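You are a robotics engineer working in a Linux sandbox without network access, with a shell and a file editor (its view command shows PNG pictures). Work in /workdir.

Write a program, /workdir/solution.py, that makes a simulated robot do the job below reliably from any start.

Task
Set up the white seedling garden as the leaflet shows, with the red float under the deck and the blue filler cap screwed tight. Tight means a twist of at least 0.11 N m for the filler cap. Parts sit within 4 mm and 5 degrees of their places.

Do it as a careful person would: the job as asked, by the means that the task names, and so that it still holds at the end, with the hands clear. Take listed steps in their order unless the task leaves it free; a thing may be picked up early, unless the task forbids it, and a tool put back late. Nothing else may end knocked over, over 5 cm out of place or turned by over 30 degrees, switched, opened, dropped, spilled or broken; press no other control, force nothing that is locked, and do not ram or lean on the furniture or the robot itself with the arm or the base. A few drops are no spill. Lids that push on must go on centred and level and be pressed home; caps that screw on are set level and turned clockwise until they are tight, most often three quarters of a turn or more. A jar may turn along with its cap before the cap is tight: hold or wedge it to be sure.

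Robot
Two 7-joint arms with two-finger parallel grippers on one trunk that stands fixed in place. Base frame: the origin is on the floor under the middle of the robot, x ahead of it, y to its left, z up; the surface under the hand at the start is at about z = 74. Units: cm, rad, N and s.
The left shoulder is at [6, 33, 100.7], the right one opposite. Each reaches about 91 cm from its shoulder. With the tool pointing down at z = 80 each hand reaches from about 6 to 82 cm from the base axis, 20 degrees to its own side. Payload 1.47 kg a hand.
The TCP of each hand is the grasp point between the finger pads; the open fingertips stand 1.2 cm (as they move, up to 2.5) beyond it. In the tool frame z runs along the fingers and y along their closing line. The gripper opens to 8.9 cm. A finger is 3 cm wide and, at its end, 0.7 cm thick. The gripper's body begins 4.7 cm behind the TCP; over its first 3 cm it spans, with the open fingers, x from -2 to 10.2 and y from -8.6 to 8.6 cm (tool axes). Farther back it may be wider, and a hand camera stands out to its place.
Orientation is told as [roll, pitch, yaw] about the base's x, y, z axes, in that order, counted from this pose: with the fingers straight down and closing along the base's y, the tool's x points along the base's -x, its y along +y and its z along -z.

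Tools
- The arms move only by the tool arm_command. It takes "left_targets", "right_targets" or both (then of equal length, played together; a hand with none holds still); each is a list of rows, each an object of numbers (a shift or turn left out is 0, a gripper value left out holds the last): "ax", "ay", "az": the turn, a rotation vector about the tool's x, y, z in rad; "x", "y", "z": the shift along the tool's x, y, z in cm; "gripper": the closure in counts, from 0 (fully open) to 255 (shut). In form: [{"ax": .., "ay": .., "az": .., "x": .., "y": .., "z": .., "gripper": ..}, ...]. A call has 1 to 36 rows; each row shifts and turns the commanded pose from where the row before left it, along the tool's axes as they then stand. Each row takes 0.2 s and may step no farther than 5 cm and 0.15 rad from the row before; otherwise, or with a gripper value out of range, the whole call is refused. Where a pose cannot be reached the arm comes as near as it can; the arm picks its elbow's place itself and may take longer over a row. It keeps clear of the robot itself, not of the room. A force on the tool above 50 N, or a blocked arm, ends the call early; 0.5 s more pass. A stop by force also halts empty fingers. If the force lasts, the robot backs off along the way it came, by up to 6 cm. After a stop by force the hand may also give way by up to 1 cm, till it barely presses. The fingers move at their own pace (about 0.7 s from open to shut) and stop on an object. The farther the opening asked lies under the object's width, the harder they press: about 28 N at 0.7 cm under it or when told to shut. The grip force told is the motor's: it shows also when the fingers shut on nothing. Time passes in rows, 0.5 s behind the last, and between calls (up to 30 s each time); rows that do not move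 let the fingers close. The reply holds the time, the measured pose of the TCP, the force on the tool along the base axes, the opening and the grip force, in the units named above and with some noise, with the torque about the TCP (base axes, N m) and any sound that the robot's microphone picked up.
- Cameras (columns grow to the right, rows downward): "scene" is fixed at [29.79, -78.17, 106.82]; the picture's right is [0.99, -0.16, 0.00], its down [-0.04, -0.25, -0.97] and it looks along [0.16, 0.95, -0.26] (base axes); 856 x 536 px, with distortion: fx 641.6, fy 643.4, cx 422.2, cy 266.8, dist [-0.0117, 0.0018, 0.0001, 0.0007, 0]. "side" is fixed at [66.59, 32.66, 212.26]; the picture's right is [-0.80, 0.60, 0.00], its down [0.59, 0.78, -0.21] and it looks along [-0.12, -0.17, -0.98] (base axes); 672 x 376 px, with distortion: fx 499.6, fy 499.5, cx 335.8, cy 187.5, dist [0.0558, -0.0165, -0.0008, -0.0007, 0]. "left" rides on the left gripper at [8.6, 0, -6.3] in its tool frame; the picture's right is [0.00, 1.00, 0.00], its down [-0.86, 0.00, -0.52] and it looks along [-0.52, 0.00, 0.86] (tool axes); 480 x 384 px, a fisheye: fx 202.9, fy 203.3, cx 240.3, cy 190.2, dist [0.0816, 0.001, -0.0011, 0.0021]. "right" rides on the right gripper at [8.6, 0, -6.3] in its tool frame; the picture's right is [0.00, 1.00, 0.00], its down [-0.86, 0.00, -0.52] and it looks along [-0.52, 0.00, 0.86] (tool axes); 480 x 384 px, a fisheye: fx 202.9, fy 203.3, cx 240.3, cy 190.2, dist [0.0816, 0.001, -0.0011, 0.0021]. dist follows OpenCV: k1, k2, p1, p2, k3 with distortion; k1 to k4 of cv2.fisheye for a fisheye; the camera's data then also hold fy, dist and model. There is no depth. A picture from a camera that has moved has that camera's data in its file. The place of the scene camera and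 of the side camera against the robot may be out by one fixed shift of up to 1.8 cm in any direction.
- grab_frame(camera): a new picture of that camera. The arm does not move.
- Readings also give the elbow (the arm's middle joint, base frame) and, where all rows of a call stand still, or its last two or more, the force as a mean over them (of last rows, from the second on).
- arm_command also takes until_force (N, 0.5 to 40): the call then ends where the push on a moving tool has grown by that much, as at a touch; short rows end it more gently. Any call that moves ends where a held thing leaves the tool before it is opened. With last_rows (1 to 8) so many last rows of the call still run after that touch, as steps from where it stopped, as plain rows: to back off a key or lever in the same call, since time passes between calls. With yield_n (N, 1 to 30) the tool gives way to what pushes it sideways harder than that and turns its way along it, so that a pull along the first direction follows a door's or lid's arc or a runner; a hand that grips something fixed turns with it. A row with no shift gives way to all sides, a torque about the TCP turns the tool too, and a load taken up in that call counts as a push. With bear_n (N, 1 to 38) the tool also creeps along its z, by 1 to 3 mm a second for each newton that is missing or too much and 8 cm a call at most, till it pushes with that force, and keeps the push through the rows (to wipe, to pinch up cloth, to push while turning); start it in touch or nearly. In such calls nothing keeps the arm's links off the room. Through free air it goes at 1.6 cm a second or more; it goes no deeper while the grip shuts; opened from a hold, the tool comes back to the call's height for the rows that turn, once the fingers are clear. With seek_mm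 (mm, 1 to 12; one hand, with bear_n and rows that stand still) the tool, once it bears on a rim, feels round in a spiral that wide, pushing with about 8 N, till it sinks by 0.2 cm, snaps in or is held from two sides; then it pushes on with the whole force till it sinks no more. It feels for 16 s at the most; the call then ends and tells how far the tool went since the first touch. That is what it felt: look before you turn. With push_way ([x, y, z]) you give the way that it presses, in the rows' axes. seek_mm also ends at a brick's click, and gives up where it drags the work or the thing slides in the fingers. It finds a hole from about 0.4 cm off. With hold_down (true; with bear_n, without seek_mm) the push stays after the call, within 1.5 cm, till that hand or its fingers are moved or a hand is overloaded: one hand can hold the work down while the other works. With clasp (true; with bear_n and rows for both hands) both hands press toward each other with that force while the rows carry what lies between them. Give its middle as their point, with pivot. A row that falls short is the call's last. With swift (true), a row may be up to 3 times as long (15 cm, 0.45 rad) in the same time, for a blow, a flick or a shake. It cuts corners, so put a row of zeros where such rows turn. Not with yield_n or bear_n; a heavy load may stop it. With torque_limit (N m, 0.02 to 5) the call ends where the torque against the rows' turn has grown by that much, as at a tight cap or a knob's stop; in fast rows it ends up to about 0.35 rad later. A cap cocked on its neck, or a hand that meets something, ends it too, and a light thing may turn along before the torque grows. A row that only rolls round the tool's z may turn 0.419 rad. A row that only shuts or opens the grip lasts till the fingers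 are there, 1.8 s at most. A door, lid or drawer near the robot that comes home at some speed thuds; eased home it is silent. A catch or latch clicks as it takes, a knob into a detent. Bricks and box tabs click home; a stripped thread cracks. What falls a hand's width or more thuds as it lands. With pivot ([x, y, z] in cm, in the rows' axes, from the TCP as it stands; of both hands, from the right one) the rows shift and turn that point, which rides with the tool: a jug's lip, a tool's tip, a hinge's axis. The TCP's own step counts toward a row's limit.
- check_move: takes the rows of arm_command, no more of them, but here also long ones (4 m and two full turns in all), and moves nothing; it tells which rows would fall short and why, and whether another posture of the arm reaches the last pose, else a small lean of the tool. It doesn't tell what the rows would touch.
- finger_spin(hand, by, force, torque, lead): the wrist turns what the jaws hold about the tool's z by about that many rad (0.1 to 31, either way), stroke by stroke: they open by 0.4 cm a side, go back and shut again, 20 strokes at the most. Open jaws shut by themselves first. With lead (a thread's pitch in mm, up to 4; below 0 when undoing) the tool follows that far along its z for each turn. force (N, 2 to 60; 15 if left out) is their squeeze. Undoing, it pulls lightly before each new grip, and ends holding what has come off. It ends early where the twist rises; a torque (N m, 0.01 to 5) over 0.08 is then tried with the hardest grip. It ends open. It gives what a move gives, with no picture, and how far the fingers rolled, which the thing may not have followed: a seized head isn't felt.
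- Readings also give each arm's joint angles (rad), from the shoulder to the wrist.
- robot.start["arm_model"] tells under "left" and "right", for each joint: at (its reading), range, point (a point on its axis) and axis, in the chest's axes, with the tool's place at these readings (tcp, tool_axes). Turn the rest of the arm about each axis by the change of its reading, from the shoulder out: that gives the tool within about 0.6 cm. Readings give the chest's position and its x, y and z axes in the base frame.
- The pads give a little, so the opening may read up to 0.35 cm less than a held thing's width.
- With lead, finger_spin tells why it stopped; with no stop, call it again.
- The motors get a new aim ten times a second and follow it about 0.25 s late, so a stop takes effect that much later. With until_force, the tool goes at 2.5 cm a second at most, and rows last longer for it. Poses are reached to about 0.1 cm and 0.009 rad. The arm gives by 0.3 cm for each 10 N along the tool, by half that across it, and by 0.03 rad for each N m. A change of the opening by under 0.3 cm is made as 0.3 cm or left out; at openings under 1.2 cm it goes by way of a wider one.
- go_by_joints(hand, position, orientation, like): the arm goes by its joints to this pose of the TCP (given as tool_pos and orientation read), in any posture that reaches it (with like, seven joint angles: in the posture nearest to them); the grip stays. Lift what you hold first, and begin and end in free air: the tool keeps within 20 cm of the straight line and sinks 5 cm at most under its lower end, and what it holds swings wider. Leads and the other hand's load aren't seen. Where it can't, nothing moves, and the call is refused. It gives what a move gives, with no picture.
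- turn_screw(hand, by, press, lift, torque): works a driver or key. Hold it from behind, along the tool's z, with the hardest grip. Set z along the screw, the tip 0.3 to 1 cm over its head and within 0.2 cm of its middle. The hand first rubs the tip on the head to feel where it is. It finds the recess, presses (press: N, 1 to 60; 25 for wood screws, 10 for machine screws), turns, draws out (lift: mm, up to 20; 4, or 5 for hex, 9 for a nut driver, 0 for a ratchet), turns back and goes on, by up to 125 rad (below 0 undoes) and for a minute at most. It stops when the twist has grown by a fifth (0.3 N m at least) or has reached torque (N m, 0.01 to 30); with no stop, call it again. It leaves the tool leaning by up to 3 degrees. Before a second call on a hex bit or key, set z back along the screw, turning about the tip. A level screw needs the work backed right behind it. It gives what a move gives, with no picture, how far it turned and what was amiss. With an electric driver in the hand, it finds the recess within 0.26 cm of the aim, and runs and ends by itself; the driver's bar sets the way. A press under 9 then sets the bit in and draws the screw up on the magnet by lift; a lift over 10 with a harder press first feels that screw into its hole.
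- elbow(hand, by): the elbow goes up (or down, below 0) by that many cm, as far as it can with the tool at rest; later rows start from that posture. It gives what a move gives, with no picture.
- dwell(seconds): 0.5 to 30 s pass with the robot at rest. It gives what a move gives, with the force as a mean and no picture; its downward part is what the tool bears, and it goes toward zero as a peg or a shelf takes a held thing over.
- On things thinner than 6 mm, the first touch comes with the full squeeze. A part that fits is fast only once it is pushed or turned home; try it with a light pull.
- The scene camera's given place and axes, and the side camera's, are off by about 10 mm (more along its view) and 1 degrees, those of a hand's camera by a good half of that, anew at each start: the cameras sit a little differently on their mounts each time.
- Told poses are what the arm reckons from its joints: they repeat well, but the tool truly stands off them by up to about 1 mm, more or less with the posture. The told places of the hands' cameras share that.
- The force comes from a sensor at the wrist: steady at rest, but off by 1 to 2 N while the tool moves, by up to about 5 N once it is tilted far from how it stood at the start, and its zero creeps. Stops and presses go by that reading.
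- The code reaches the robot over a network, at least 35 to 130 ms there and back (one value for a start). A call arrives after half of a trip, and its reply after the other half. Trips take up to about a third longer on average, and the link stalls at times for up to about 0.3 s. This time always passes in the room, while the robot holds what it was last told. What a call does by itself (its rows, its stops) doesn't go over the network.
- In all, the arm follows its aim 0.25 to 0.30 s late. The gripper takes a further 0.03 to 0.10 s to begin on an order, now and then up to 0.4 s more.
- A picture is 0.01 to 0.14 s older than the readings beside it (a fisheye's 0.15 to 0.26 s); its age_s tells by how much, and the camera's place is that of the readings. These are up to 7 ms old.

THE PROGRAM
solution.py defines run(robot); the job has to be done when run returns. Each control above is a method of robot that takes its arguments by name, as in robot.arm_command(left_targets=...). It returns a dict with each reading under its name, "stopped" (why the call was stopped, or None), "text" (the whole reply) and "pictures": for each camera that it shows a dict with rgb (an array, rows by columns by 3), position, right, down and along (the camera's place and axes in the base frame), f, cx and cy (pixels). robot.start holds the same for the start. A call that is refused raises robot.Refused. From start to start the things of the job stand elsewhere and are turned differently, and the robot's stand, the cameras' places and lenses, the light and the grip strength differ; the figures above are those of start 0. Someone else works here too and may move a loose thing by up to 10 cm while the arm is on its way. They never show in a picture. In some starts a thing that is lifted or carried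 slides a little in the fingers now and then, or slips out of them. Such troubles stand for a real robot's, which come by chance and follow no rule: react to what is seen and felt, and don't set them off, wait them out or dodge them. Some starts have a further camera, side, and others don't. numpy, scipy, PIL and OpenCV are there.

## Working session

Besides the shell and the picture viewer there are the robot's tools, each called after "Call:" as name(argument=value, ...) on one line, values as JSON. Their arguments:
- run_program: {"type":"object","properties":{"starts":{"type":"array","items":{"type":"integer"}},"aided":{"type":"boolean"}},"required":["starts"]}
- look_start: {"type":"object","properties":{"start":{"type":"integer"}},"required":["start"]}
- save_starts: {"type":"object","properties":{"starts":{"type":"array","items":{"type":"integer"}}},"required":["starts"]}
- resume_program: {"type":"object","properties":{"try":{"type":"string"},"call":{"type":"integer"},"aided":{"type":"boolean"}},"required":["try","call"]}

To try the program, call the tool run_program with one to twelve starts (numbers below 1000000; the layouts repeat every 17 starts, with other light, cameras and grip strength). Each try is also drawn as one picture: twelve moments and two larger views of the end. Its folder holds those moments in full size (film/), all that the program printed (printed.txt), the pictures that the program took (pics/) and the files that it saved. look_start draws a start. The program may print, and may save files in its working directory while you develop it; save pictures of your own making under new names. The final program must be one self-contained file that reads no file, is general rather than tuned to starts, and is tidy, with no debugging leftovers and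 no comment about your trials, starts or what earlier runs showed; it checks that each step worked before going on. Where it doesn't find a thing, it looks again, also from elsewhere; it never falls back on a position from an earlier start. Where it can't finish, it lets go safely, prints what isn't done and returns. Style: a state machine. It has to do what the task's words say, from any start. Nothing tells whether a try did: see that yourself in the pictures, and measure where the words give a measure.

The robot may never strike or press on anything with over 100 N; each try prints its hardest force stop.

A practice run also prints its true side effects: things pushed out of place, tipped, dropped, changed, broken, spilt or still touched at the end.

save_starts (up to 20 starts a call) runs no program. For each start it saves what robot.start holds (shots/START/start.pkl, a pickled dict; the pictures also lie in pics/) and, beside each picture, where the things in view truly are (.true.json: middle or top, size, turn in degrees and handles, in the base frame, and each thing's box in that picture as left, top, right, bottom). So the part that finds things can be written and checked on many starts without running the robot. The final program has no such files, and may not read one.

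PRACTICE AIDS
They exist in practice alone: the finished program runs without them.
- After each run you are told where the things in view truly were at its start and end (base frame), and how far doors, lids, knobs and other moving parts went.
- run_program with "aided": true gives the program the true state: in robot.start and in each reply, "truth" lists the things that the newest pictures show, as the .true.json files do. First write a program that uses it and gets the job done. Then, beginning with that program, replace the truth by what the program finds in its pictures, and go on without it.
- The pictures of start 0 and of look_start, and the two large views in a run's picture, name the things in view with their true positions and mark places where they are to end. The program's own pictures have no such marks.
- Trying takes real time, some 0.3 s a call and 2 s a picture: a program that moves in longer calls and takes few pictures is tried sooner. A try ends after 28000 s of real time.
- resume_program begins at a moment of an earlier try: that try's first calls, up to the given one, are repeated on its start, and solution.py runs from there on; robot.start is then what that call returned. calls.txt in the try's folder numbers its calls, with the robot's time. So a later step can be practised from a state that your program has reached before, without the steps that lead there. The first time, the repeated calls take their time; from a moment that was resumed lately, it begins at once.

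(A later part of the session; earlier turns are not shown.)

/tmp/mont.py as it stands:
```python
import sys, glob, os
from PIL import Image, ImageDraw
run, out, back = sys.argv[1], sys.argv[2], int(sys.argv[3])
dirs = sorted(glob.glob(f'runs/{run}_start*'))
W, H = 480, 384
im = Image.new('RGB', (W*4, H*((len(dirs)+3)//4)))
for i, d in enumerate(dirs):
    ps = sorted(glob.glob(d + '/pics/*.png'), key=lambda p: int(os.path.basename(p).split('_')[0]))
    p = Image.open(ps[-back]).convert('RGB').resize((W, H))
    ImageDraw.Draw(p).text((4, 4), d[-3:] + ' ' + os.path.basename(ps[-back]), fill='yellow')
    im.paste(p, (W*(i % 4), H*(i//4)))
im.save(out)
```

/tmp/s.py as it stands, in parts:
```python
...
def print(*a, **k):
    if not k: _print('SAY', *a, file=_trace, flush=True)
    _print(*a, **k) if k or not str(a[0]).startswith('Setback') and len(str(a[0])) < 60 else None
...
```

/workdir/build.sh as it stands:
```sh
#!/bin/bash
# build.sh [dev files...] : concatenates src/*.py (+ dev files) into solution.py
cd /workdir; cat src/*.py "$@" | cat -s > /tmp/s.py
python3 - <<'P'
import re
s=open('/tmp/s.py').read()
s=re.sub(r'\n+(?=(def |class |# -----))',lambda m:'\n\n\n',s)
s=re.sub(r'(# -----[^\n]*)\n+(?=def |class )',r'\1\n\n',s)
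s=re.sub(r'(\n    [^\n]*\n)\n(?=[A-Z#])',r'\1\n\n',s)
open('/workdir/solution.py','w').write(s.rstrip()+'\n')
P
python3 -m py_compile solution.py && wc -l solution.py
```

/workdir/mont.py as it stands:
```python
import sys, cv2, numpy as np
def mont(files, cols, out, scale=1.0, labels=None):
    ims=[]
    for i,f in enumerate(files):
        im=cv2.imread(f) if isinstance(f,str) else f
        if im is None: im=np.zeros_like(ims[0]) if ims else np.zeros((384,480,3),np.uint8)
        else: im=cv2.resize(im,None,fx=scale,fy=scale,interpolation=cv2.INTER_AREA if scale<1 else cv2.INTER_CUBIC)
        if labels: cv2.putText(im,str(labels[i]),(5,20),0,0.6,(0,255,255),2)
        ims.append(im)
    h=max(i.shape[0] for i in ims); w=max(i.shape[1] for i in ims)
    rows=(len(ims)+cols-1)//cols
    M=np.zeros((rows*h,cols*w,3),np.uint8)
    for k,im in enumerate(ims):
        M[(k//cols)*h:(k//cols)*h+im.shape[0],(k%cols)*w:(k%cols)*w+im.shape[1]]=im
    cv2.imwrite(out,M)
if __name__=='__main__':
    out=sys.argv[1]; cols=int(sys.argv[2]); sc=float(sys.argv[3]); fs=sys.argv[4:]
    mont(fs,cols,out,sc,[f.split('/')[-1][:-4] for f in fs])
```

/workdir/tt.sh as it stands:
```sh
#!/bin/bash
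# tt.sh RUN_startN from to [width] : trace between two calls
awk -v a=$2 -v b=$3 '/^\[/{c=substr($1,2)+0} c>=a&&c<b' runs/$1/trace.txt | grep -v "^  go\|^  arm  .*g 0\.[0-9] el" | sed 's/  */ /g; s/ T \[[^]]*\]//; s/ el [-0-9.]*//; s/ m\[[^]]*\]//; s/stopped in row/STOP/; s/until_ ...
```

Call:
run_program(starts=[316,317,318,319,320,321,322,323,324,325,326,327])

```text
start 316: the program ran to its end; ended at 1034 s after 746 calls; force stops 0; side effects: none; picture: runs/068_start316/film.png
truly, at the start (base frame, cm): garden tank middle [63.3, -11.3, 77.5], turned -84.0 degrees; level float middle [39.1, -40.2, 78.1], turned 135.0 degrees; garden deck middle [38.7, -7.1, 75.1], turned -89.0 degrees; net cup middle [35.3, 16.5, 76.5], turned 53.0 degrees; seedling plug middle [44.0, 14.4, 76.6], turned -88.0 degrees; clear dome middle [39.0, 36.0, 76.3], turned 127.0 degrees; kale marker middle [52.8, -38.5, 77.5], turned -80.0 degrees; net cup middle [49.1, 26.0, 76.5], turned -172.0 degrees; seedling plug middle [50.0, 33.7, 76.6], turned -68.0 degrees; clear dome middle [75.5, 34.4, 76.3], turned -46.0 degrees; basil marker middle [57.8, -37.6, 77.5], turned -80.0 degrees; net cup middle [58.0, 16.6, 76.5], turned 5.0 degrees; seedling plug middle [67.6, 20.9, 76.6], turned -15.0 degrees; clear dome middle [62.5, 28.2, 76.3], turned 39.0 degrees; chard marker middle [47.9, -39.4, 77.5], turned -80.0 degrees; lamp post middle [63.8, -33.8, 83.5], turned -80.0 degrees
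truly, at the end (base frame, cm): garden tank middle [63.3, -11.3, 77.5], turned -84.0 degrees; level float middle [63.3, 0.9, 78.7], turned 141.0 degrees; garden deck middle [63.4, -11.3, 81.1], turned -84.0 degrees; net cup middle [64.5, -11.3, 79.2], turned -72.0 degrees; seedling plug middle [64.4, -11.3, 79.7], turned -115.0 degrees; clear dome middle [65.1, -18.0, 83.1], turned -2.0 degrees; kale marker middle [58.9, -5.0, 83.0], turned -84.0 degrees; net cup middle [65.2, -18.0, 79.2], turned 42.0 degrees; seedling plug middle [65.2, -18.0, 79.7], turned 152.0 degrees; clear dome middle [64.4, -11.2, 83.1], turned -101.0 degrees; basil marker middle [59.5, -11.7, 83.0], turned -84.0 degrees; net cup middle [64.0, -4.5, 79.2], turned -2.0 degrees; seedling plug middle [63.9, -4.6, 79.7], turned -37.0 degrees; clear dome middle [63.9, -4.6, 83.1], turned 90.0 degrees; chard marker middle [60.2, -18.4, 83.0], turned -84.0 degrees; lamp post middle [64.9, -27.5, 85.5], turned -70.0 degrees
The garden is set up.

start 317: the program ran to its end; ended at 1078 s after 752 calls; force stops 0; side effects: none; picture: runs/068_start317/film.png
truly, at the start (base frame, cm): garden tank middle [68.5, 5.6, 77.5], turned -85.0 degrees; level float middle [47.8, -23.5, 78.1], turned -86.0 degrees; garden deck middle [44.0, 0.1, 75.1], turned 88.0 degrees; net cup middle [70.9, 29.7, 76.5], turned -70.0 degrees; seedling plug middle [65.7, 44.9, 76.6], turned 165.0 degrees; clear dome middle [51.2, 44.1, 76.3], turned 73.0 degrees; kale marker middle [58.6, -22.1, 77.5], turned -85.0 degrees; net cup middle [42.6, 28.0, 76.5], turned -80.0 degrees; seedling plug middle [44.4, 20.9, 76.6], turned -165.0 degrees; clear dome middle [41.3, 40.3, 76.3], turned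 61.0 degrees; basil marker middle [63.6, -21.7, 77.5], turned -85.0 degrees; net cup middle [72.4, 52.9, 76.5], turned 92.0 degrees; seedling plug middle [52.6, 32.2, 76.6], turned 17.0 degrees; clear dome middle [57.6, 52.4, 76.3], turned 107.0 degrees; chard marker middle [53.6, -22.6, 77.5], turned -85.0 degrees; lamp post middle [69.9, -18.5, 83.5], turned -85.0 degrees
truly, at the end (base frame, cm): garden tank middle [68.5, 5.7, 77.5], turned -85.0 degrees; level float middle [68.7, 18.0, 78.7], turned -66.0 degrees; garden deck middle [68.5, 5.7, 81.1], turned -85.0 degrees; net cup middle [69.1, 12.6, 79.2], turned -101.0 degrees; seedling plug middle [70.2, -1.0, 79.7], turned -116.0 degrees; clear dome middle [69.1, 12.6, 83.1], turned 49.0 degrees; kale marker middle [64.2, 12.2, 83.0], turned -86.0 degrees; net cup middle [69.7, 5.9, 79.2], turned 148.0 degrees; seedling plug middle [69.0, 12.5, 79.7], turned -161.0 degrees; clear dome middle [69.8, 5.8, 83.1], turned 95.0 degrees; basil marker middle [64.8, 5.5, 83.0], turned 95.0 degrees; net cup middle [70.3, -0.9, 79.2], turned 22.0 degrees; seedling plug middle [69.7, 5.8, 79.7], turned -11.0 degrees; clear dome middle [70.2, -0.9, 83.1], turned 97.0 degrees; chard marker middle [65.3, -1.4, 83.0], turned -85.0 degrees; lamp post middle [69.9, -10.5, 85.5], turned -85.0 degrees
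The garden is set up.

start 318: the program ran to its end; ended at 1140 s after 749 calls; force stops 0; side effects: none; picture: runs/068_start318/film.png
truly, at the start (base frame, cm): garden tank middle [70.8, -5.7, 77.5], turned -91.0 degrees; level float middle [45.0, -33.5, 78.1], turned -44.0 degrees; garden deck middle [47.2, -5.0, 75.1], turned -89.0 degrees; net cup middle [51.3, 21.4, 76.5], turned -20.0 degrees; seedling plug middle [53.7, 39.5, 76.6], turned 63.0 degrees; clear dome middle [56.0, 31.7, 76.3], turned 50.0 degrees; kale marker middle [57.5, -32.8, 77.5], turned -80.0 degrees; net cup middle [88.8, 27.6, 76.5], turned -84.0 degrees; seedling plug middle [82.2, 21.1, 76.6], turned -158.0 degrees; clear dome middle [62.9, 42.1, 76.3], turned -177.0 degrees; basil marker middle [62.4, -31.9, 77.5], turned -80.0 degrees; net cup middle [69.2, 18.6, 76.5], turned 145.0 degrees; seedling plug middle [66.6, 28.4, 76.6], turned 19.0 degrees; clear dome middle [71.0, 40.9, 76.3], turned -152.0 degrees; chard marker middle [52.6, -33.7, 77.5], turned -80.0 degrees; lamp post middle [68.4, -28.1, 83.5], turned -80.0 degrees
truly, at the end (base frame, cm): garden tank middle [70.9, -5.7, 77.5], turned -91.0 degrees; level float middle [72.3, 6.4, 78.7], turned -74.0 degrees; garden deck middle [70.9, -5.8, 81.1], turned -91.0 degrees; net cup middle [72.1, -5.7, 79.2], turned 84.0 degrees; seedling plug middle [72.1, -12.6, 79.7], turned -87.0 degrees; clear dome middle [72.1, 1.1, 83.1], turned 3.0 degrees; kale marker middle [67.2, 1.1, 83.0], turned -91.0 degrees; net cup middle [72.1, -12.6, 79.2], turned -126.0 degrees; seedling plug middle [72.1, 0.9, 79.7], turned -167.0 degrees; clear dome middle [72.1, -12.6, 83.1], turned 33.0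 degrees; basil marker middle [67.2, -5.8, 83.0], turned -91.0 degrees; net cup middle [72.2, 1.0, 79.2], turned 91.0 degrees; seedling plug middle [72.2, -5.7, 79.7], turned -14.0 degrees; clear dome middle [72.0, -5.7, 83.1], turned 147.0 degrees; chard marker middle [67.0, -12.5, 83.0], turned -91.0 degrees; lamp post middle [70.7, -22.0, 85.5], turned -76.0 degrees
The garden is set up.

start 319: the program ran to its end; ended at 1239 s after 811 calls; force stops 0; side effects: none; picture: runs/068_start319/film.png
truly, at the start (base frame, cm): garden tank middle [72.6, 2.5, 77.5], turned -85.0 degrees; level float middle [53.5, -24.4, 78.1], turned -87.0 degrees; garden deck middle [48.3, 3.7, 75.1], turned -88.0 degrees; net cup middle [47.2, 26.6, 76.5], turned -141.0 degrees; seedling plug middle [66.0, 41.0, 76.6], turned 90.0 degrees; clear dome middle [73.6, 41.1, 76.3], turned 150.0 degrees; kale marker middle [63.7, -23.1, 77.5], turned -93.0 degrees; net cup middle [46.6, 40.2, 76.5], turned 103.0 degrees; seedling plug middle [72.4, 33.2, 76.6], turned 74.0 degrees; clear dome middle [61.9, 32.3, 76.3], turned 98.0 degrees; basil marker middle [68.7, -23.4, 77.5], turned -93.0 degrees; net cup middle [71.1, 55.3, 76.5], turned 172.0 degrees; seedling plug middle [44.4, 49.4, 76.6], turned -149.0 degrees; clear dome middle [81.6, 42.7, 76.3], turned 95.0 degrees; chard marker middle [58.7, -22.8, 77.5], turned -93.0 degrees; lamp post middle [75.4, -21.1, 83.5], turned -93.0 degrees
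truly, at the end (base frame, cm): garden tank middle [72.7, 2.5, 77.5], turned -85.0 degrees; level float middle [72.8, 14.9, 78.7], turned -141.0 degrees; garden deck middle [72.7, 2.6, 81.1], turned -85.0 degrees; net cup middle [73.4, 9.4, 79.2], turned -133.0 degrees; seedling plug middle [73.9, 2.7, 79.7], turned 64.0 degrees; clear dome middle [74.0, 2.8, 83.1], turned 169.0 degrees; kale marker middle [68.4, 9.0, 83.0], turned -85.0 degrees; net cup middle [73.9, 2.8, 79.2], turned 97.0 degrees; seedling plug middle [73.4, 9.5, 79.7], turned 50.0 degrees; clear dome middle [73.4, 9.4, 83.1], turned 89.0 degrees; basil marker middle [69.0, 2.3, 83.0], turned 95.0 degrees; net cup middle [74.5, -4.1, 79.2], turned 102.0 degrees; seedling plug middle [74.6, -4.1, 79.7], turned -142.0 degrees; clear dome middle [74.5, -4.2, 83.1], turned 84.0 degrees; chard marker middle [69.5, -4.5, 83.0], turned -85.0 degrees; lamp post middle [74.1, -13.7, 85.5], turned -85.0 degrees
The garden is set up.

start 320: the program ran to its end; ended at 1085 s after 727 calls; force stops 0; side effects: none; picture: runs/068_start320/film.png
truly, at the start (base frame, cm): garden tank middle [67.0, -8.3, 77.5], turned -96.0 degrees; level float middle [49.6, -39.1, 78.1], turned -54.0 degrees; garden deck middle [43.4, -3.2, 75.1], turned -87.0 degrees; net cup middle [42.4, 19.5, 76.5], turned 170.0 degrees; seedling plug middle [88.9, 15.9, 76.6], turned -39.0 degrees; clear dome middle [50.6, 37.8, 76.3], turned -143.0 degrees; kale marker middle [59.8, -36.3, 77.5], turned -95.0 degrees; net cup middle [55.6, 27.1, 76.5], turned 86.0 degrees; seedling plug middle [47.0, 28.2, 76.6], turned 122.0 degrees; clear dome middle [60.5, 37.7, 76.3], turned 93.0 degrees; basil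 marker middle [64.7, -36.7, 77.5], turned -95.0 degrees; net cup middle [76.1, 15.9, 76.5], turned -85.0 degrees; seedling plug middle [55.4, 17.2, 76.6], turned -25.0 degrees; clear dome middle [79.9, 29.5, 76.3], turned 152.0 degrees; chard marker middle [54.8, -35.9, 77.5], turned -95.0 degrees; lamp post middle [71.5, -34.5, 83.5], turned -95.0 degrees
truly, at the end (base frame, cm): garden tank middle [67.0, -8.3, 77.5], turned -96.0 degrees; level float middle [69.4, 3.6, 78.7], turned -14.0 degrees; garden deck middle [67.0, -8.2, 81.1], turned -96.0 degrees; net cup middle [68.2, -8.3, 79.2], turned 34.0 degrees; seedling plug middle [68.1, -8.4, 79.7], turned -83.0 degrees; clear dome middle [67.6, -15.1, 83.1], turned 46.0 degrees; kale marker middle [64.0, -1.2, 83.0], turned -96.0 degrees; net cup middle [67.7, -15.1, 79.2], turned -37.0 degrees; seedling plug middle [67.7, -15.2, 79.7], turned -22.0 degrees; clear dome middle [68.1, -8.4, 83.1], turned -47.0 degrees; basil marker middle [63.3, -7.9, 83.0], turned -96.0 degrees; net cup middle [69.0, -1.5, 79.2], turned -94.0 degrees; seedling plug middle [68.9, -1.6, 79.7], turned 8.0 degrees; clear dome middle [69.0, -1.5, 83.1], turned 102.0 degrees; chard marker middle [62.6, -14.7, 83.0], turned -95.0 degrees; lamp post middle [65.5, -24.5, 85.5], turned -80.0 degrees
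The garden is set up.

start 321: the program ran to its end; ended at 1097 s after 772 calls; force stops 0; side effects: none; picture: runs/068_start321/film.png
truly, at the start (base frame, cm): garden tank middle [68.0, -7.9, 77.5], turned -87.0 degrees; level float middle [81.9, -31.0, 78.1], turned 82.0 degrees; garden deck middle [43.3, -13.3, 75.1], turned -90.0 degrees; net cup middle [69.3, 16.5, 76.5], turned 159.0 degrees; seedling plug middle [62.7, 34.3, 76.6], turned 91.0 degrees; clear dome middle [47.7, 23.5, 76.3], turned -73.0 degrees; kale marker middle [57.2, -32.5, 77.5], turned -90.0 degrees; net cup middle [57.6, 22.9, 76.5], turned -21.0 degrees; seedling plug middle [45.5, 35.1, 76.6], turned 1.0 degrees; clear dome middle [69.1, 27.4, 76.3], turned -146.0 degrees; basil marker middle [62.2, -32.4, 77.5], turned -90.0 degrees; net cup middle [39.8, 26.1, 76.5], turned 99.0 degrees; seedling plug middle [82.6, 36.1, 76.6], turned 90.0 degrees; clear dome middle [43.3, 44.5, 76.3], turned -72.0 degrees; chard marker middle [52.2, -32.5, 77.5], turned -90.0 degrees; lamp post middle [68.8, -29.7, 83.5], turned -90.0 degrees
truly, at the end (base frame, cm): garden tank middle [68.0, -7.9, 77.5], turned -87.0 degrees; level float middle [68.5, 4.4, 78.7], turned 84.0 degrees; garden deck middle [68.0, -7.8, 81.1], turned -87.0 degrees; net cup middle [69.0, -0.9, 79.2], turned 164.0 degrees; seedling plug middle [68.9, -1.0, 79.7], turned 47.0 degrees; clear dome middle [69.1, -7.8, 83.1], turned 170.0 degrees; kale marker middle [64.0, -1.2, 83.0], turned -87.0 degrees; net cup middle [69.1, -7.7, 79.2], turned 75.0 degrees; seedling plug middle [69.7, -14.5, 79.7], turned 0.0 degrees; clear dome middle [69.0, -0.9, 83.1], turned -174.0 degrees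; basil marker middle [64.3, -8.0, 83.0], turned -87.0 degrees; net cup middle [69.6, -14.6, 79.2], turned -52.0 degrees; seedling plug middle [69.2, -7.7, 79.7], turned 50.0 degrees; clear dome middle [69.6, -14.6, 83.1], turned 126.0 degrees; chard marker middle [64.6, -14.8, 83.0], turned -87.0 degrees; lamp post middle [68.8, -24.1, 85.5], turned -87.0 degrees
The garden is set up.

start 322: the program ran to its end; ended at 1123 s after 765 calls; force stops 0; side effects: none; picture: runs/068_start322/film.png
truly, at the start (base frame, cm): garden tank middle [62.6, -12.4, 77.5], turned -96.0 degrees; level float middle [43.3, -28.2, 78.1], turned 149.0 degrees; garden deck middle [38.5, -8.7, 75.1], turned -88.0 degrees; net cup middle [40.7, 17.3, 76.5], turned -168.0 degrees; seedling plug middle [34.2, 29.5, 76.6], turned 6.0 degrees; clear dome middle [42.0, 28.7, 76.3], turned 117.0 degrees; kale marker middle [53.4, -37.8, 77.5], turned -97.0 degrees; net cup middle [42.8, 37.6, 76.5], turned -105.0 degrees; seedling plug middle [73.4, 35.1, 76.6], turned 114.0 degrees; clear dome middle [68.7, 23.4, 76.3], turned 68.0 degrees; basil marker middle [58.4, -38.5, 77.5], turned -97.0 degrees; net cup middle [57.8, 26.1, 76.5], turned -43.0 degrees; seedling plug middle [60.7, 17.0, 76.6], turned -172.0 degrees; clear dome middle [53.1, 12.6, 76.3], turned -7.0 degrees; chard marker middle [48.4, -37.2, 77.5], turned -97.0 degrees; lamp post middle [65.3, -36.6, 83.5], turned -97.0 degrees
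truly, at the end (base frame, cm): garden tank middle [62.6, -12.4, 77.5], turned -96.0 degrees; level float middle [65.0, -0.4, 78.7], turned 113.0 degrees; garden deck middle [62.7, -12.4, 81.1], turned -96.0 degrees; net cup middle [64.6, -5.8, 79.2], turned 86.0 degrees; seedling plug middle [63.3, -19.5, 79.7], turned 77.0 degrees; clear dome middle [63.2, -19.4, 83.1], turned -24.0 degrees; kale marker middle [59.6, -5.3, 83.0], turned -96.0 degrees; net cup middle [63.2, -19.4, 79.2], turned 144.0 degrees; seedling plug middle [64.0, -12.6, 79.7], turned 16.0 degrees; clear dome middle [64.0, -12.6, 83.1], turned 18.0 degrees; basil marker middle [58.9, -12.1, 83.0], turned -96.0 degrees; net cup middle [63.9, -12.6, 79.2], turned -152.0 degrees; seedling plug middle [64.6, -5.8, 79.7], turned -117.0 degrees; clear dome middle [64.6, -5.8, 83.1], turned -27.0 degrees; chard marker middle [58.2, -18.9, 83.0], turned -96.0 degrees; lamp post middle [60.9, -28.6, 85.5], turned -96.0 degrees
The garden is set up.

start 323: the program ran to its end; ended at 989 s after 724 calls; force stops 0; side effects: none; picture: runs/068_start323/film.png
truly, at the start (base frame, cm): garden tank middle [57.1, -2.5, 77.5], turned 82.0 degrees; level float middle [35.6, -22.7, 78.1], turned -84.0 degrees; garden deck middle [33.3, -1.2, 75.1], turned -85.0 degrees; net cup middle [55.5, 36.4, 76.5], turned -81.0 degrees; seedling plug middle [31.8, 20.7, 76.6], turned -78.0 degrees; clear dome middle [39.5, 22.6, 76.3], turned 67.0 degrees; kale marker middle [47.8, -28.1, 77.5], turned -93.0 degrees; net cup middle [49.4, 26.0, 76.5], turned 179.0 degrees; seedling plug middle [62.0, 40.7, 76.6], turned 84.0 degrees; clear dome middle [62.8, 34.4, 76.3], turned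 95.0 degrees; basil marker middle [52.8, -28.4, 77.5], turned -93.0 degrees; net cup middle [57.2, 26.1, 76.5], turned -52.0 degrees; seedling plug middle [71.7, 27.9, 76.6], turned 22.0 degrees; clear dome middle [59.0, 48.3, 76.3], turned 87.0 degrees; chard marker middle [42.9, -27.9, 77.5], turned -93.0 degrees; lamp post middle [59.6, -26.0, 83.5], turned -93.0 degrees
truly, at the end (base frame, cm): garden tank middle [57.2, -2.5, 77.5], turned 82.0 degrees; level float middle [54.2, -14.4, 78.7], turned -138.0 degrees; garden deck middle [57.2, -2.5, 81.1], turned 82.0 degrees; net cup middle [55.1, -9.0, 79.2], turned -116.0 degrees; seedling plug middle [56.8, 4.5, 79.7], turned -87.0 degrees; clear dome middle [56.9, 4.5, 83.1], turned 59.0 degrees; kale marker middle [59.9, -9.8, 83.0], turned -98.0 degrees; net cup middle [56.0, -2.3, 79.2], turned 139.0 degrees; seedling plug middle [55.1, -9.0, 79.7], turned 37.0 degrees; clear dome middle [56.0, -2.3, 83.1], turned 73.0 degrees; basil marker middle [60.9, -3.0, 83.0], turned -98.0 degrees; net cup middle [56.9, 4.5, 79.2], turned -61.0 degrees; seedling plug middle [55.9, -2.3, 79.7], turned -7.0 degrees; clear dome middle [55.1, -9.0, 83.1], turned 19.0 degrees; chard marker middle [61.9, 3.8, 83.0], turned -98.0 degrees; lamp post middle [54.7, -18.6, 85.5], turned -83.0 degrees
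The garden is set up.

start 324: the program ran to its end; ended at 1093 s after 744 calls; force stops 0; side effects: none; picture: runs/068_start324/film.png
truly, at the start (base frame, cm): garden tank middle [63.3, -11.5, 77.5], turned -89.0 degrees; level float middle [38.7, -28.8, 78.1], turned 73.0 degrees; garden deck middle [39.5, -10.0, 75.1], turned -90.0 degrees; net cup middle [37.3, 21.5, 76.5], turned -102.0 degrees; seedling plug middle [38.4, 12.4, 76.6], turned 114.0 degrees; clear dome middle [38.7, 37.7, 76.3], turned -8.0 degrees; kale marker middle [52.6, -38.5, 77.5], turned -86.0 degrees; net cup middle [57.5, 26.4, 76.5], turned -126.0 degrees; seedling plug middle [32.2, 9.4, 76.6], turned -176.0 degrees; clear dome middle [45.9, 27.5, 76.3], turned 3.0 degrees; basil marker middle [57.6, -38.2, 77.5], turned -86.0 degrees; net cup middle [60.2, 13.4, 76.5], turned -74.0 degrees; seedling plug middle [68.3, 40.6, 76.6], turned 67.0 degrees; clear dome middle [51.6, 15.1, 76.3], turned 12.0 degrees; chard marker middle [47.7, -38.8, 77.5], turned -86.0 degrees; lamp post middle [64.1, -35.1, 83.5], turned -86.0 degrees
truly, at the end (base frame, cm): garden tank middle [63.3, -11.5, 77.5], turned -89.0 degrees; level float middle [64.2, 0.8, 78.7], turned 45.0 degrees; garden deck middle [63.4, -11.5, 81.1], turned -89.0 degrees; net cup middle [64.8, -18.3, 79.2], turned 111.0 degrees; seedling plug middle [64.4, -4.7, 79.7], turned -127.0 degrees; clear dome middle [64.8, -18.3, 83.1], turned -142.0 degrees; kale marker middle [59.4, -4.8, 83.0], turned -88.0 degrees; net cup middle [64.6, -11.4, 79.2], turned 135.0 degrees; seedling plug middle [64.6, -11.3, 79.7], turned 145.0 degrees; clear dome middle [64.6, -11.4, 83.1], turned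 -160.0 degrees; basil marker middle [59.6, -11.6, 83.0], turned -88.0 degrees; net cup middle [64.5, -4.6, 79.2], turned -89.0 degrees; seedling plug middle [64.8, -18.3, 79.7], turned -63.0 degrees; clear dome middle [64.5, -4.6, 83.1], turned -60.0 degrees; chard marker middle [59.8, -18.4, 83.0], turned -88.0 degrees; lamp post middle [63.8, -27.8, 85.5], turned -74.0 degrees
The garden is set up.

start 325: the program ran to its end; ended at 1173 s after 779 calls; force stops 0; side effects: none; picture: runs/068_start325/film.png
truly, at the start (base frame, cm): garden tank middle [68.7, -10.6, 77.5], turned -93.0 degrees; level float middle [50.0, -27.3, 78.1], turned 56.0 degrees; garden deck middle [45.8, -7.7, 75.1], turned -89.0 degrees; net cup middle [78.5, 36.0, 76.5], turned 84.0 degrees; seedling plug middle [44.4, 29.1, 76.6], turned -170.0 degrees; clear dome middle [63.4, 19.8, 76.3], turned 75.0 degrees; kale marker middle [52.6, -35.9, 77.5], turned -91.0 degrees; net cup middle [41.3, 37.8, 76.5], turned 55.0 degrees; seedling plug middle [70.3, 16.9, 76.6], turned 82.0 degrees; clear dome middle [80.4, 13.5, 76.3], turned 56.0 degrees; basil marker middle [57.6, -35.9, 77.5], turned -91.0 degrees; net cup middle [49.1, 15.6, 76.5], turned -176.0 degrees; seedling plug middle [56.1, 26.5, 76.6], turned 116.0 degrees; clear dome middle [55.3, 38.6, 76.3], turned 85.0 degrees; chard marker middle [47.6, -35.8, 77.5], turned -91.0 degrees; lamp post middle [64.2, -33.3, 83.5], turned -91.0 degrees
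truly, at the end (base frame, cm): garden tank middle [68.7, -10.6, 77.5], turned -93.0 degrees; level float middle [70.4, 1.5, 78.7], turned 9.0 degrees; garden deck middle [68.7, -10.5, 81.1], turned -93.0 degrees; net cup middle [70.0, -10.7, 79.2], turned 19.0 degrees; seedling plug middle [69.7, -17.4, 79.7], turned 37.0 degrees; clear dome middle [70.0, -10.7, 83.1], turned -3.0 degrees; kale marker middle [65.3, -3.6, 83.0], turned -93.0 degrees; net cup middle [69.7, -17.3, 79.2], turned -69.0 degrees; seedling plug middle [70.2, -3.9, 79.7], turned 106.0 degrees; clear dome middle [70.3, -3.9, 83.1], turned 23.0 degrees; basil marker middle [65.0, -10.3, 83.0], turned -93.0 degrees; net cup middle [70.3, -3.8, 79.2], turned 123.0 degrees; seedling plug middle [70.0, -10.7, 79.7], turned 43.0 degrees; clear dome middle [69.6, -17.2, 83.1], turned -39.0 degrees; chard marker middle [64.6, -17.1, 83.0], turned -93.0 degrees; lamp post middle [67.9, -26.8, 85.5], turned -78.0 degrees
The garden is set up.

start 326: the program ran to its end; ended at 1117 s after 742 calls; force stops 0; side effects: none; picture: runs/068_start326/film.png
truly, at the start (base frame, cm): garden tank middle [67.4, -6.4, 77.5], turned -98.0 degrees; level float middle [43.9, -24.7, 78.1], turned 142.0 degrees; garden deck middle [42.6, -2.8, 75.1], turned -91.0 degrees; net cup middle [46.6, 18.3, 76.5], turned -80.0 degrees; seedling plug middle [47.7, 30.0, 76.6], turned -159.0 degrees; clear dome middle [44.0, 41.7, 76.3], turned 122.0 degrees; kale marker middle [56.0, -34.5, 77.5], turned -92.0 degrees; net cup middle [40.0, 29.0, 76.5], turned 166.0 degrees; seedling plug middle [62.2, 30.2, 76.6], turned -37.0 degrees; clear dome middle [55.5, 45.7, 76.3], turned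 -114.0 degrees; basil marker middle [61.0, -34.6, 77.5], turned -92.0 degrees; net cup middle [64.7, 20.0, 76.5], turned -91.0 degrees; seedling plug middle [75.8, 25.6, 76.6], turned 69.0 degrees; clear dome middle [82.6, 34.4, 76.3], turned 125.0 degrees; chard marker middle [51.0, -34.4, 77.5], turned -92.0 degrees; lamp post middle [67.6, -32.1, 83.5], turned -92.0 degrees
truly, at the end (base frame, cm): garden tank middle [67.4, -6.4, 77.5], turned -98.0 degrees; level float middle [70.2, 5.5, 78.7], turned 89.0 degrees; garden deck middle [67.4, -6.5, 81.1], turned -98.0 degrees; net cup middle [68.6, -6.6, 79.2], turned -158.0 degrees; seedling plug middle [67.8, -13.5, 79.7], turned -78.0 degrees; clear dome middle [68.6, -6.6, 83.1], turned -8.0 degrees; kale marker middle [64.6, 0.8, 83.0], turned -98.0 degrees; net cup middle [67.7, -13.5, 79.2], turned 14.0 degrees; seedling plug middle [68.6, -6.7, 79.7], turned 28.0 degrees; clear dome middle [67.7, -13.5, 83.1], turned 104.0 degrees; basil marker middle [63.7, -6.0, 83.0], turned -98.0 degrees; net cup middle [69.6, 0.1, 79.2], turned -112.0 degrees; seedling plug middle [69.6, 0.1, 79.7], turned 70.0 degrees; clear dome middle [69.6, 0.1, 83.1], turned 73.0 degrees; chard marker middle [62.7, -12.7, 83.0], turned -98.0 degrees; lamp post middle [65.2, -22.6, 85.5], turned -83.0 degrees
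The garden is set up.

start 327: the program ran to its end; ended at 1164 s after 806 calls; force stops 0; side effects: none; picture: runs/068_start327/film.png
truly, at the start (base frame, cm): garden tank middle [62.9, 3.7, 77.5], turned -84.0 degrees; level float middle [34.9, -14.2, 78.1], turned 172.0 degrees; garden deck middle [38.8, 7.3, 75.1], turned -91.0 degrees; net cup middle [43.2, 28.5, 76.5], turned -95.0 degrees; seedling plug middle [48.7, 37.7, 76.6], turned 138.0 degrees; clear dome middle [34.6, 33.7, 76.3], turned 69.0 degrees; kale marker middle [52.9, -21.5, 77.5], turned -94.0 degrees; net cup middle [57.5, 31.0, 76.5], turned -61.0 degrees; seedling plug middle [70.3, 31.3, 76.6], turned -143.0 degrees; clear dome middle [76.3, 42.7, 76.3], turned 78.0 degrees; basil marker middle [57.9, -21.8, 77.5], turned -94.0 degrees; net cup middle [49.9, 48.8, 76.5], turned -36.0 degrees; seedling plug middle [61.9, 39.8, 76.6], turned 109.0 degrees; clear dome middle [36.4, 53.1, 76.3], turned -147.0 degrees; chard marker middle [47.9, -21.2, 77.5], turned -94.0 degrees; lamp post middle [64.7, -19.5, 83.5], turned -94.0 degrees
truly, at the end (base frame, cm): garden tank middle [62.9, 3.6, 77.5], turned -84.0 degrees; level float middle [62.9, 15.8, 78.7], turned -137.0 degrees; garden deck middle [62.9, 3.7, 81.1], turned -84.0 degrees; net cup middle [64.2, 3.8, 79.2], turned -131.0 degrees; seedling plug middle [64.8, -3.0, 79.7], turned 100.0 degrees; clear dome middle [64.1, 3.8, 83.1], turned 74.0 degrees; kale marker middle [58.4, 10.0, 83.0], turned -84.0 degrees; net cup middle [63.5, 10.6, 79.2], turned -95.0 degrees; seedling plug middle [63.4, 10.6, 79.7], turned -162.0 degrees; clear dome middle [63.6, 10.5, 83.1], turned 51.0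 degrees; basil marker middle [59.2, 3.2, 83.0], turned -84.0 degrees; net cup middle [64.7, -3.0, 79.2], turned -56.0 degrees; seedling plug middle [64.2, 3.7, 79.7], turned 71.0 degrees; clear dome middle [64.8, -3.0, 83.1], turned 111.0 degrees; chard marker middle [59.9, -3.5, 83.0], turned -84.0 degrees; lamp post middle [64.5, -12.6, 85.5], turned -84.0 degrees
The garden is set up.
```

```bash
cd /workdir; ./sum.py 068 | cut -c1-220 | head -70; grep -l "leant\|hardest" runs/068_*/trace.txt; python3 /tmp/mont.py 068 /tmp/out.png 1
```

```text
== 068_start316
  287 AIM p58 net cup float left tilt 0.00: SAY Setback: the net cup seems to have slid in the fingers
  293 EXAMINE net cup float left tilt 0.00
  352 CHEC p72 plug cap left tilt 0.38: DOUBT plug 1
  745 FINI p152 lamp bar right tilt 0.00: SAY The garden is set up.
== 068_start317
  391 AIM p77 plug float left tilt 0.00: SAY Setback: the plug seems to have slid in the fingers
  394 EXAMINE plug float left tilt 0.00
  751 FINI p150 lamp bar left tilt 0.15: SAY The garden is set up.
== 068_start318
  236 CHEC p47 net cup cap left tilt 0.60: DOUBT net cup 1
  272 CHEC p55 net cup middle left tilt 0.30: DOUBT net cup 1
  711 AIM p145 lamp bar right tilt 0.30: SAY Setback: the lamp bar seems to have slid in the fingers
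  714 EXAMINE lamp bar right tilt 0.30
  748 FINI p154 lamp bar right tilt 0.30: SAY The garden is set up.
== 068_start319
  65 AIM p19 float right tilt 0.60: SAY Setback: the float seems to have slid in the fingers
  68 EXAMINE float right tilt 0.60
  466 GRAS p93 dome middle left tilt 0.30: SAY Setback: the dome isn't where it was
  471 SEAR p99 dome middle left tilt 0.30: PIN dome True [65.77 39.03 76.25] lean 0.00
  681 AIM p138 post float right tilt 0.69: SAY Setback: the post seems to have slid in the fingers
  687 EXAMINE post float right tilt 0.69
  709 EXAMINE post float right tilt 0.69
  post float right tilt 0.69: 2 tries
  810 FINI p166 lamp bar left tilt 0.60: SAY The garden is set up.
== 068_start320
  726 FINI p145 lamp bar right tilt 0.00: SAY The garden is set up.
== 068_start321
  108 AIM p29 deck right tilt 0.15: SAY Setback: the deck seems to have slid in the fingers
  111 EXAMINE deck right tilt 0.15
  253 CHEC p51 net cup cap left tilt 0.45: DOUBT net cup 1
  391 GRAS p81 plug float left tilt 0.15: SAY Setback: the plug isn't where it was
  396 SEAR p87 plug float left tilt 0.15: PIN plug True [70.35 40.57 77.77] lean 0.00
  771 FINI p159 lamp bar right tilt 0.00: SAY The garden is set up.
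== 068_start322
  242 CHEC p47 net cup cap left tilt 0.38: DOUBT net cup 1
  383 GRAS p78 plug float left tilt 0.15: SAY Setback: the plug isn't where it was
  391 SEAR p84 plug float left tilt 0.15: PIN plug True [60.22 11.27 77.77] lean 0.00
  764 FINI p156 lamp bar right tilt 0.00: SAY The garden is set up.
== 068_start323
  723 FINI p145 lamp bar left tilt 0.00: SAY The garden is set up.
== 068_start324
  239 CHEC p47 net cup cap left tilt 0.38: DOUBT net cup 1
  294 AIM p60 net cup float left tilt 0.00: SAY Setback: the net cup seems to have slid in the fingers
  300 EXAMINE net cup float left tilt 0.00
  743 FINI p152 lamp bar right tilt 0.00: SAY The garden is set up.
== 068_start325
  98 GRAS p28 deck right tilt 0.15: SAY Setback: the deck didn't come along
  110 SEAR p34 deck right tilt 0.15: PIN deck True [43.11 -7.27 74.75] lean 0.00
  284 CHEC p58 net cup cap left tilt 0.52: DOUBT net cup 1
  418 CHEC p86 plug middle left tilt 0.38: DOUBT plug 1
  778 FINI p160 lamp bar right tilt 0.00: SAY The garden is set up.
== 068_start326
  132 DRAW cap right tilt 0.52 DRAW
  242 CHEC p49 net cup cap left tilt 0.38: DOUBT net cup 1
  344 CHEC p71 plug cap left tilt 0.38: DOUBT plug 1
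  741 FINI p151 lamp bar right tilt 0.00: SAY The garden is set up.
== 068_start327
  422 AIM p86 dome cap left tilt 0.00: SAY Setback: the dome seems to have slid in the fingers
  428 EXAMINE dome cap left tilt 0.00
  713 GRAS p147 lamp bar left tilt 0.00: SAY Setback: the lamp bar didn't come along
  725 SEAR p153 lamp bar left tilt 0.00: PIN lamp bar True [51.8 4.16 75.8] lean 0.00
  768 AIM p159 lamp bar left tilt 0.15: SAY Setback: the lamp bar seems to have slid in the fingers
  771 EXAMINE lamp bar left tilt 0.15
  805 FINI p168 lamp bar left tilt 0.15: SAY The garden is set up.
```

View /tmp/out.png

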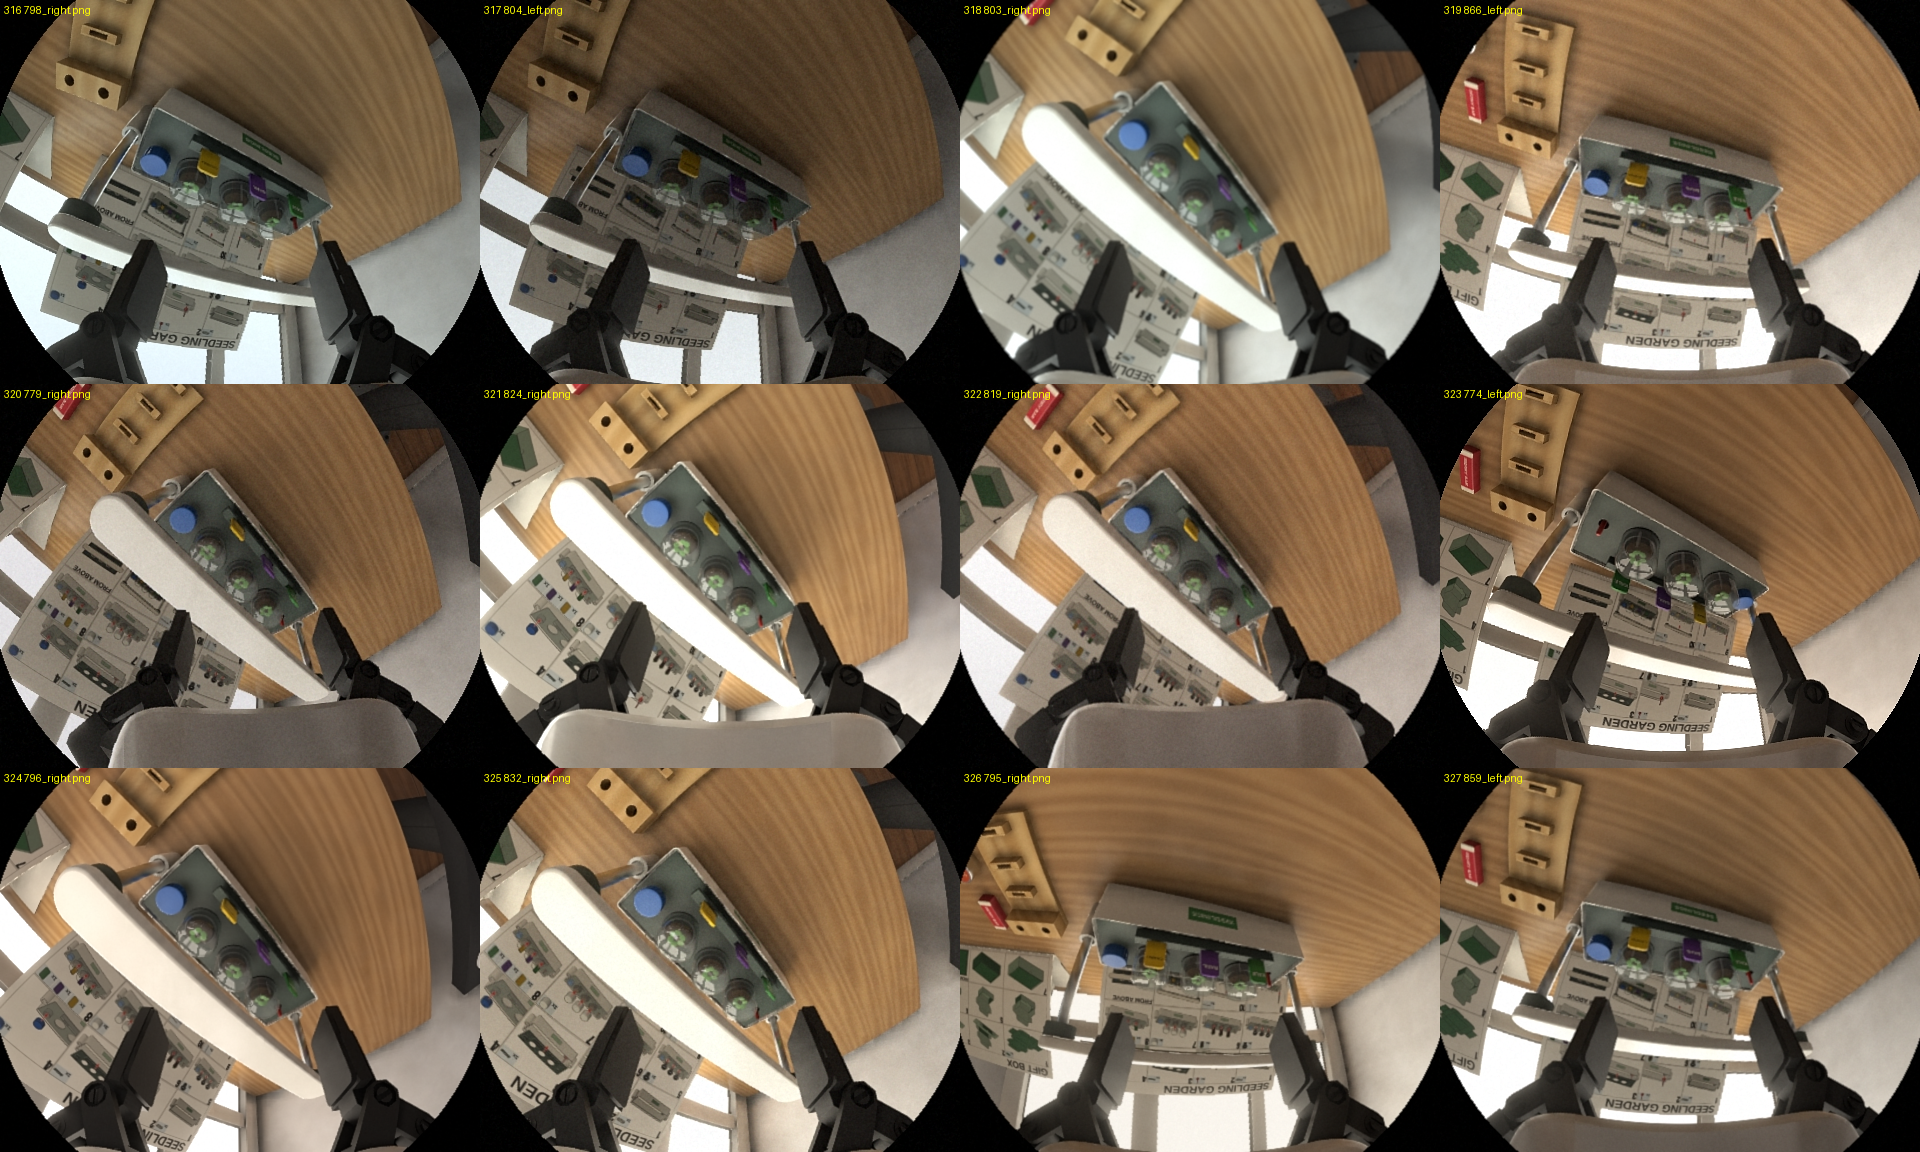

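```bash
cd /workdir && grep -c "seek_mm" runs/068_*/trace.txt | tr '\n' ' '; echo; grep -h "went since" runs/068_*/trace.txt | cut -c1-110; ./tt.sh 068_start319 695 725 130 | head -40; grep -h "RELEASE" runs/068_*/trace.txt | awk '{gsub(/[\[\]]/," "); print $5,$6,$7}' | python3 -c "
import sys,numpy as np
a=np.array([[float(x) for x in l.split()] for l in sys.stdin]); print(a.shape, np.abs(a[:,:2]).max(0), np.percentile(np.hypot(a[:,0],a[:,1]),[50,90,99]))"
```

```text
runs/068_start316/trace.txt:0 runs/068_start317/trace.txt:1 runs/068_start318/trace.txt:1 runs/068_start319/trace.txt:2 runs/068_start320/trace.txt:3 runs/068_start321/trace.txt:1 runs/068_start322/trace.txt:1 runs/068_start323/trace.txt:0 runs/068_start324/trace.txt:0 runs/068_start325/trace.txt:1 runs/068_start326/trace.txt:2 runs/068_start327/trace.txt:1 
     ! [('the left tool went since the first touch', [-0.14, 0.22, -0.64])]
     ! [('the left tool went since the first touch', [-0.16, -0.05, -0.67])]
     ! [('the left tool went since the first touch', [-0.02, 0.3, -0.91])]
     ! [('the right tool went since the first touch', [0.07, 0.0, -0.1])]
     ! [('the right tool went since the first touch', [-0.16, -0.17, -0.87])]
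     ! [('the left tool went since the first touch', [-0.18, -0.14, -0.97])]
     ! [('the left tool went since the first touch', [0.08, -0.06, -0.99])]
     ! [('the left tool went since the first touch', [-0.15, -0.18, -0.95])]
     ! [('the left tool went since the first touch', [0.11, 0.0, -0.93])]
     ! [('the left tool went since the first touch', [0.05, 0.34, -0.9])]
     ! [('the left tool went since the first touch', [-0.3, -0.02, -0.86])]
     ! [('the left tool went since the first touch', [0.17, 0.42, -0.89])]
     ! [('the left tool went since the first touch', [0.1, 0.38, -0.84])]
[696] CARRY t=1050
[697] AIM t=1056
 pic 142
 fit post 0.84 60 d [ 0.13 0.06 0.1 -0.25 1.32 -0.17]
 fit tank 0.84 150 d [ 0.02 0. -0. 0. 0. 0.1 ]
 arm {'uf': 4.0} [70.42,18.15,97.62] F [-0.1,0.4,0.3] w 1.37 g 25.9 2.1s 
 pic 143
 fit post 0.88 127 d [ 0.12 0.07 0.1 -0.17 1.5 -0.11]
 fit tank 0.85 305 d [-0.01 -0.01 -0. 0. 0. -0.02]
 arm {'uf': 4.0} [70.42,18.15,97.61] F [-0.2,0.6,0.4] w 1.37 g 26.2 1.1s 
[703] SEAT t=1062
 arm {'uf': 4.0} [70.42,18.15,97.04] F [0.3,1.1,1.1] w 1.37 g 26.0 2.0s STOP 7 ): the force on the tool changed by as much as was 
 arm {'bear_n': 8} [70.5,18.2,97.02] F [-0.2,0.5,7.5] w 1.37 g 25.7 4.3s 
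 arm [70.46,18.24,97.02] F [0.7,1.5,4.0] w 1.37 g 25.7 0.9s 
 arm {'bear_n': 8,'seek_mm': 4} [70.55,18.24,96.93] F [0.6,0.6,8.1] w 1.37 g 25.3 17.0s 
 ! [('the right tool went since the first touch', [0.07, 0.0, -0.1])]
 arm [70.57,18.21,96.94] F [0.8,1.2,4.3] w 1.37 g 25.7 0.8s 
 arm [70.54,18.14,98.97] F [0.1,0.8,0.3] w 1.37 g 26.3 1.7s 
[709] EXAMINE t=1088
 pic 144
 pic 145
 pic 146
 fit post 0.53 150 d [-0.12 -0. -0.01 0.06 -0.09 0.05]
 best post 0.67 196 d [-0.11 -0.08 0.02 0.22 -2.58 0.15] lean 0.05
 fit post 0.58 44 d [ 0.03 0.02 0.03 -0.03 0.25 -0.02]
[718] CARRY t=1098
[719] AIM t=1104
 pic 147
 fit post 0.81 61 d [ 0.04 -0.03 0.03 0.15 0.53 0.11]
 fit tank 0.80 116 d [-0.05 0.03 -0. 0. 0. -0.11]
 arm {'uf': 4.0} [70.57,18.07,97.66] F [0.2,0.4,0.4] w 1.37 g 25.7 2.1s 
 pic 148
 fit post 0.76 111 d [ 0.03 -0.04 0.02 0.19 0.64 0.14]
 fit tank 0.83 230 d [ 0.03 -0.01 -0. 0. 0. 0.05]
 arm {'uf': 4.0} [70.54,17.95,97.69] F [0.4,0.7,0.4] w 1.37 g 25.7 1.1s 
(216, 3) [0.26 0.32] [0.07071068 0.19104973 0.25874645]
```

```bash
cd /workdir && ./build.sh && python3 names.py; md5sum solution.py; cp solution.py solution_068.py; grep -n "open(\|pickle\|truth\|start [0-9]\|run [0-9]\|trial\|debug" solution.py | head; awk 'length>110' solution.py | wc -l; sed -n 1,60p solution.py
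```

```text
2182 solution.py
unused local score in spot
unused globals ['run']
unused methods ['__init__'] unread attrs []
long lines []
fad039e5c382011725814a6bbe0ce83e  solution.py
0
"""Assemble the seedling garden as its leaflet shows.

A state machine takes the leaflet's steps in order: float, deck, filler cap, net cups, plugs,
domes, markers, posts, lamp bar. Parts are found and measured by fitting their shapes to the
hand cameras' pictures, and each step is checked before the next begins. Units: cm, rad, N.
"""
from collections import namedtuple
from contextlib import suppress
from copy import copy
from itertools import chain, product

import cv2
import numpy as np
from scipy import ndimage
from scipy.sparse.csgraph import dijkstra
from scipy.spatial.transform import Rotation

TABLE = 74.0
AHEAD, LEFT, UP = np.eye(3)
TOOL_DOWN = np.diag([-1.0, 1.0, -1.0])
HANDS = ("left", "right")


class Setback(Exception):
    """A step went wrong in a way that another attempt may mend."""


class Unreachable(Setback):
    """An arm has no clear posture or way for a move; it hasn't moved."""


# ---------------------------------------------------------------- poses (4 x 4 matrices)

def turn(vector):
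    """The rotation matrix of a rotation vector."""
    return cv2.Rodrigues(np.asarray(vector, float))[0]


def turn_of(matrix):
    """The rotation vector of a rotation matrix or pose."""
    return Rotation.from_matrix(matrix[:3, :3]).as_rotvec()


def pose(position=(0, 0, 0), rotation=None):
    out = np.eye(4)
    out[:3, 3] = position
    if rotation is not None:
        out[:3, :3] = rotation
    return out


def upright(x, y, z, yaw=0.0):
    return pose((x, y, z), turn((0, 0, yaw)))


def spins(count):
    """So many even turns about z."""
    return [upright(0, 0, 0, 2 * np.pi * k / count) for k in range(count)]
```

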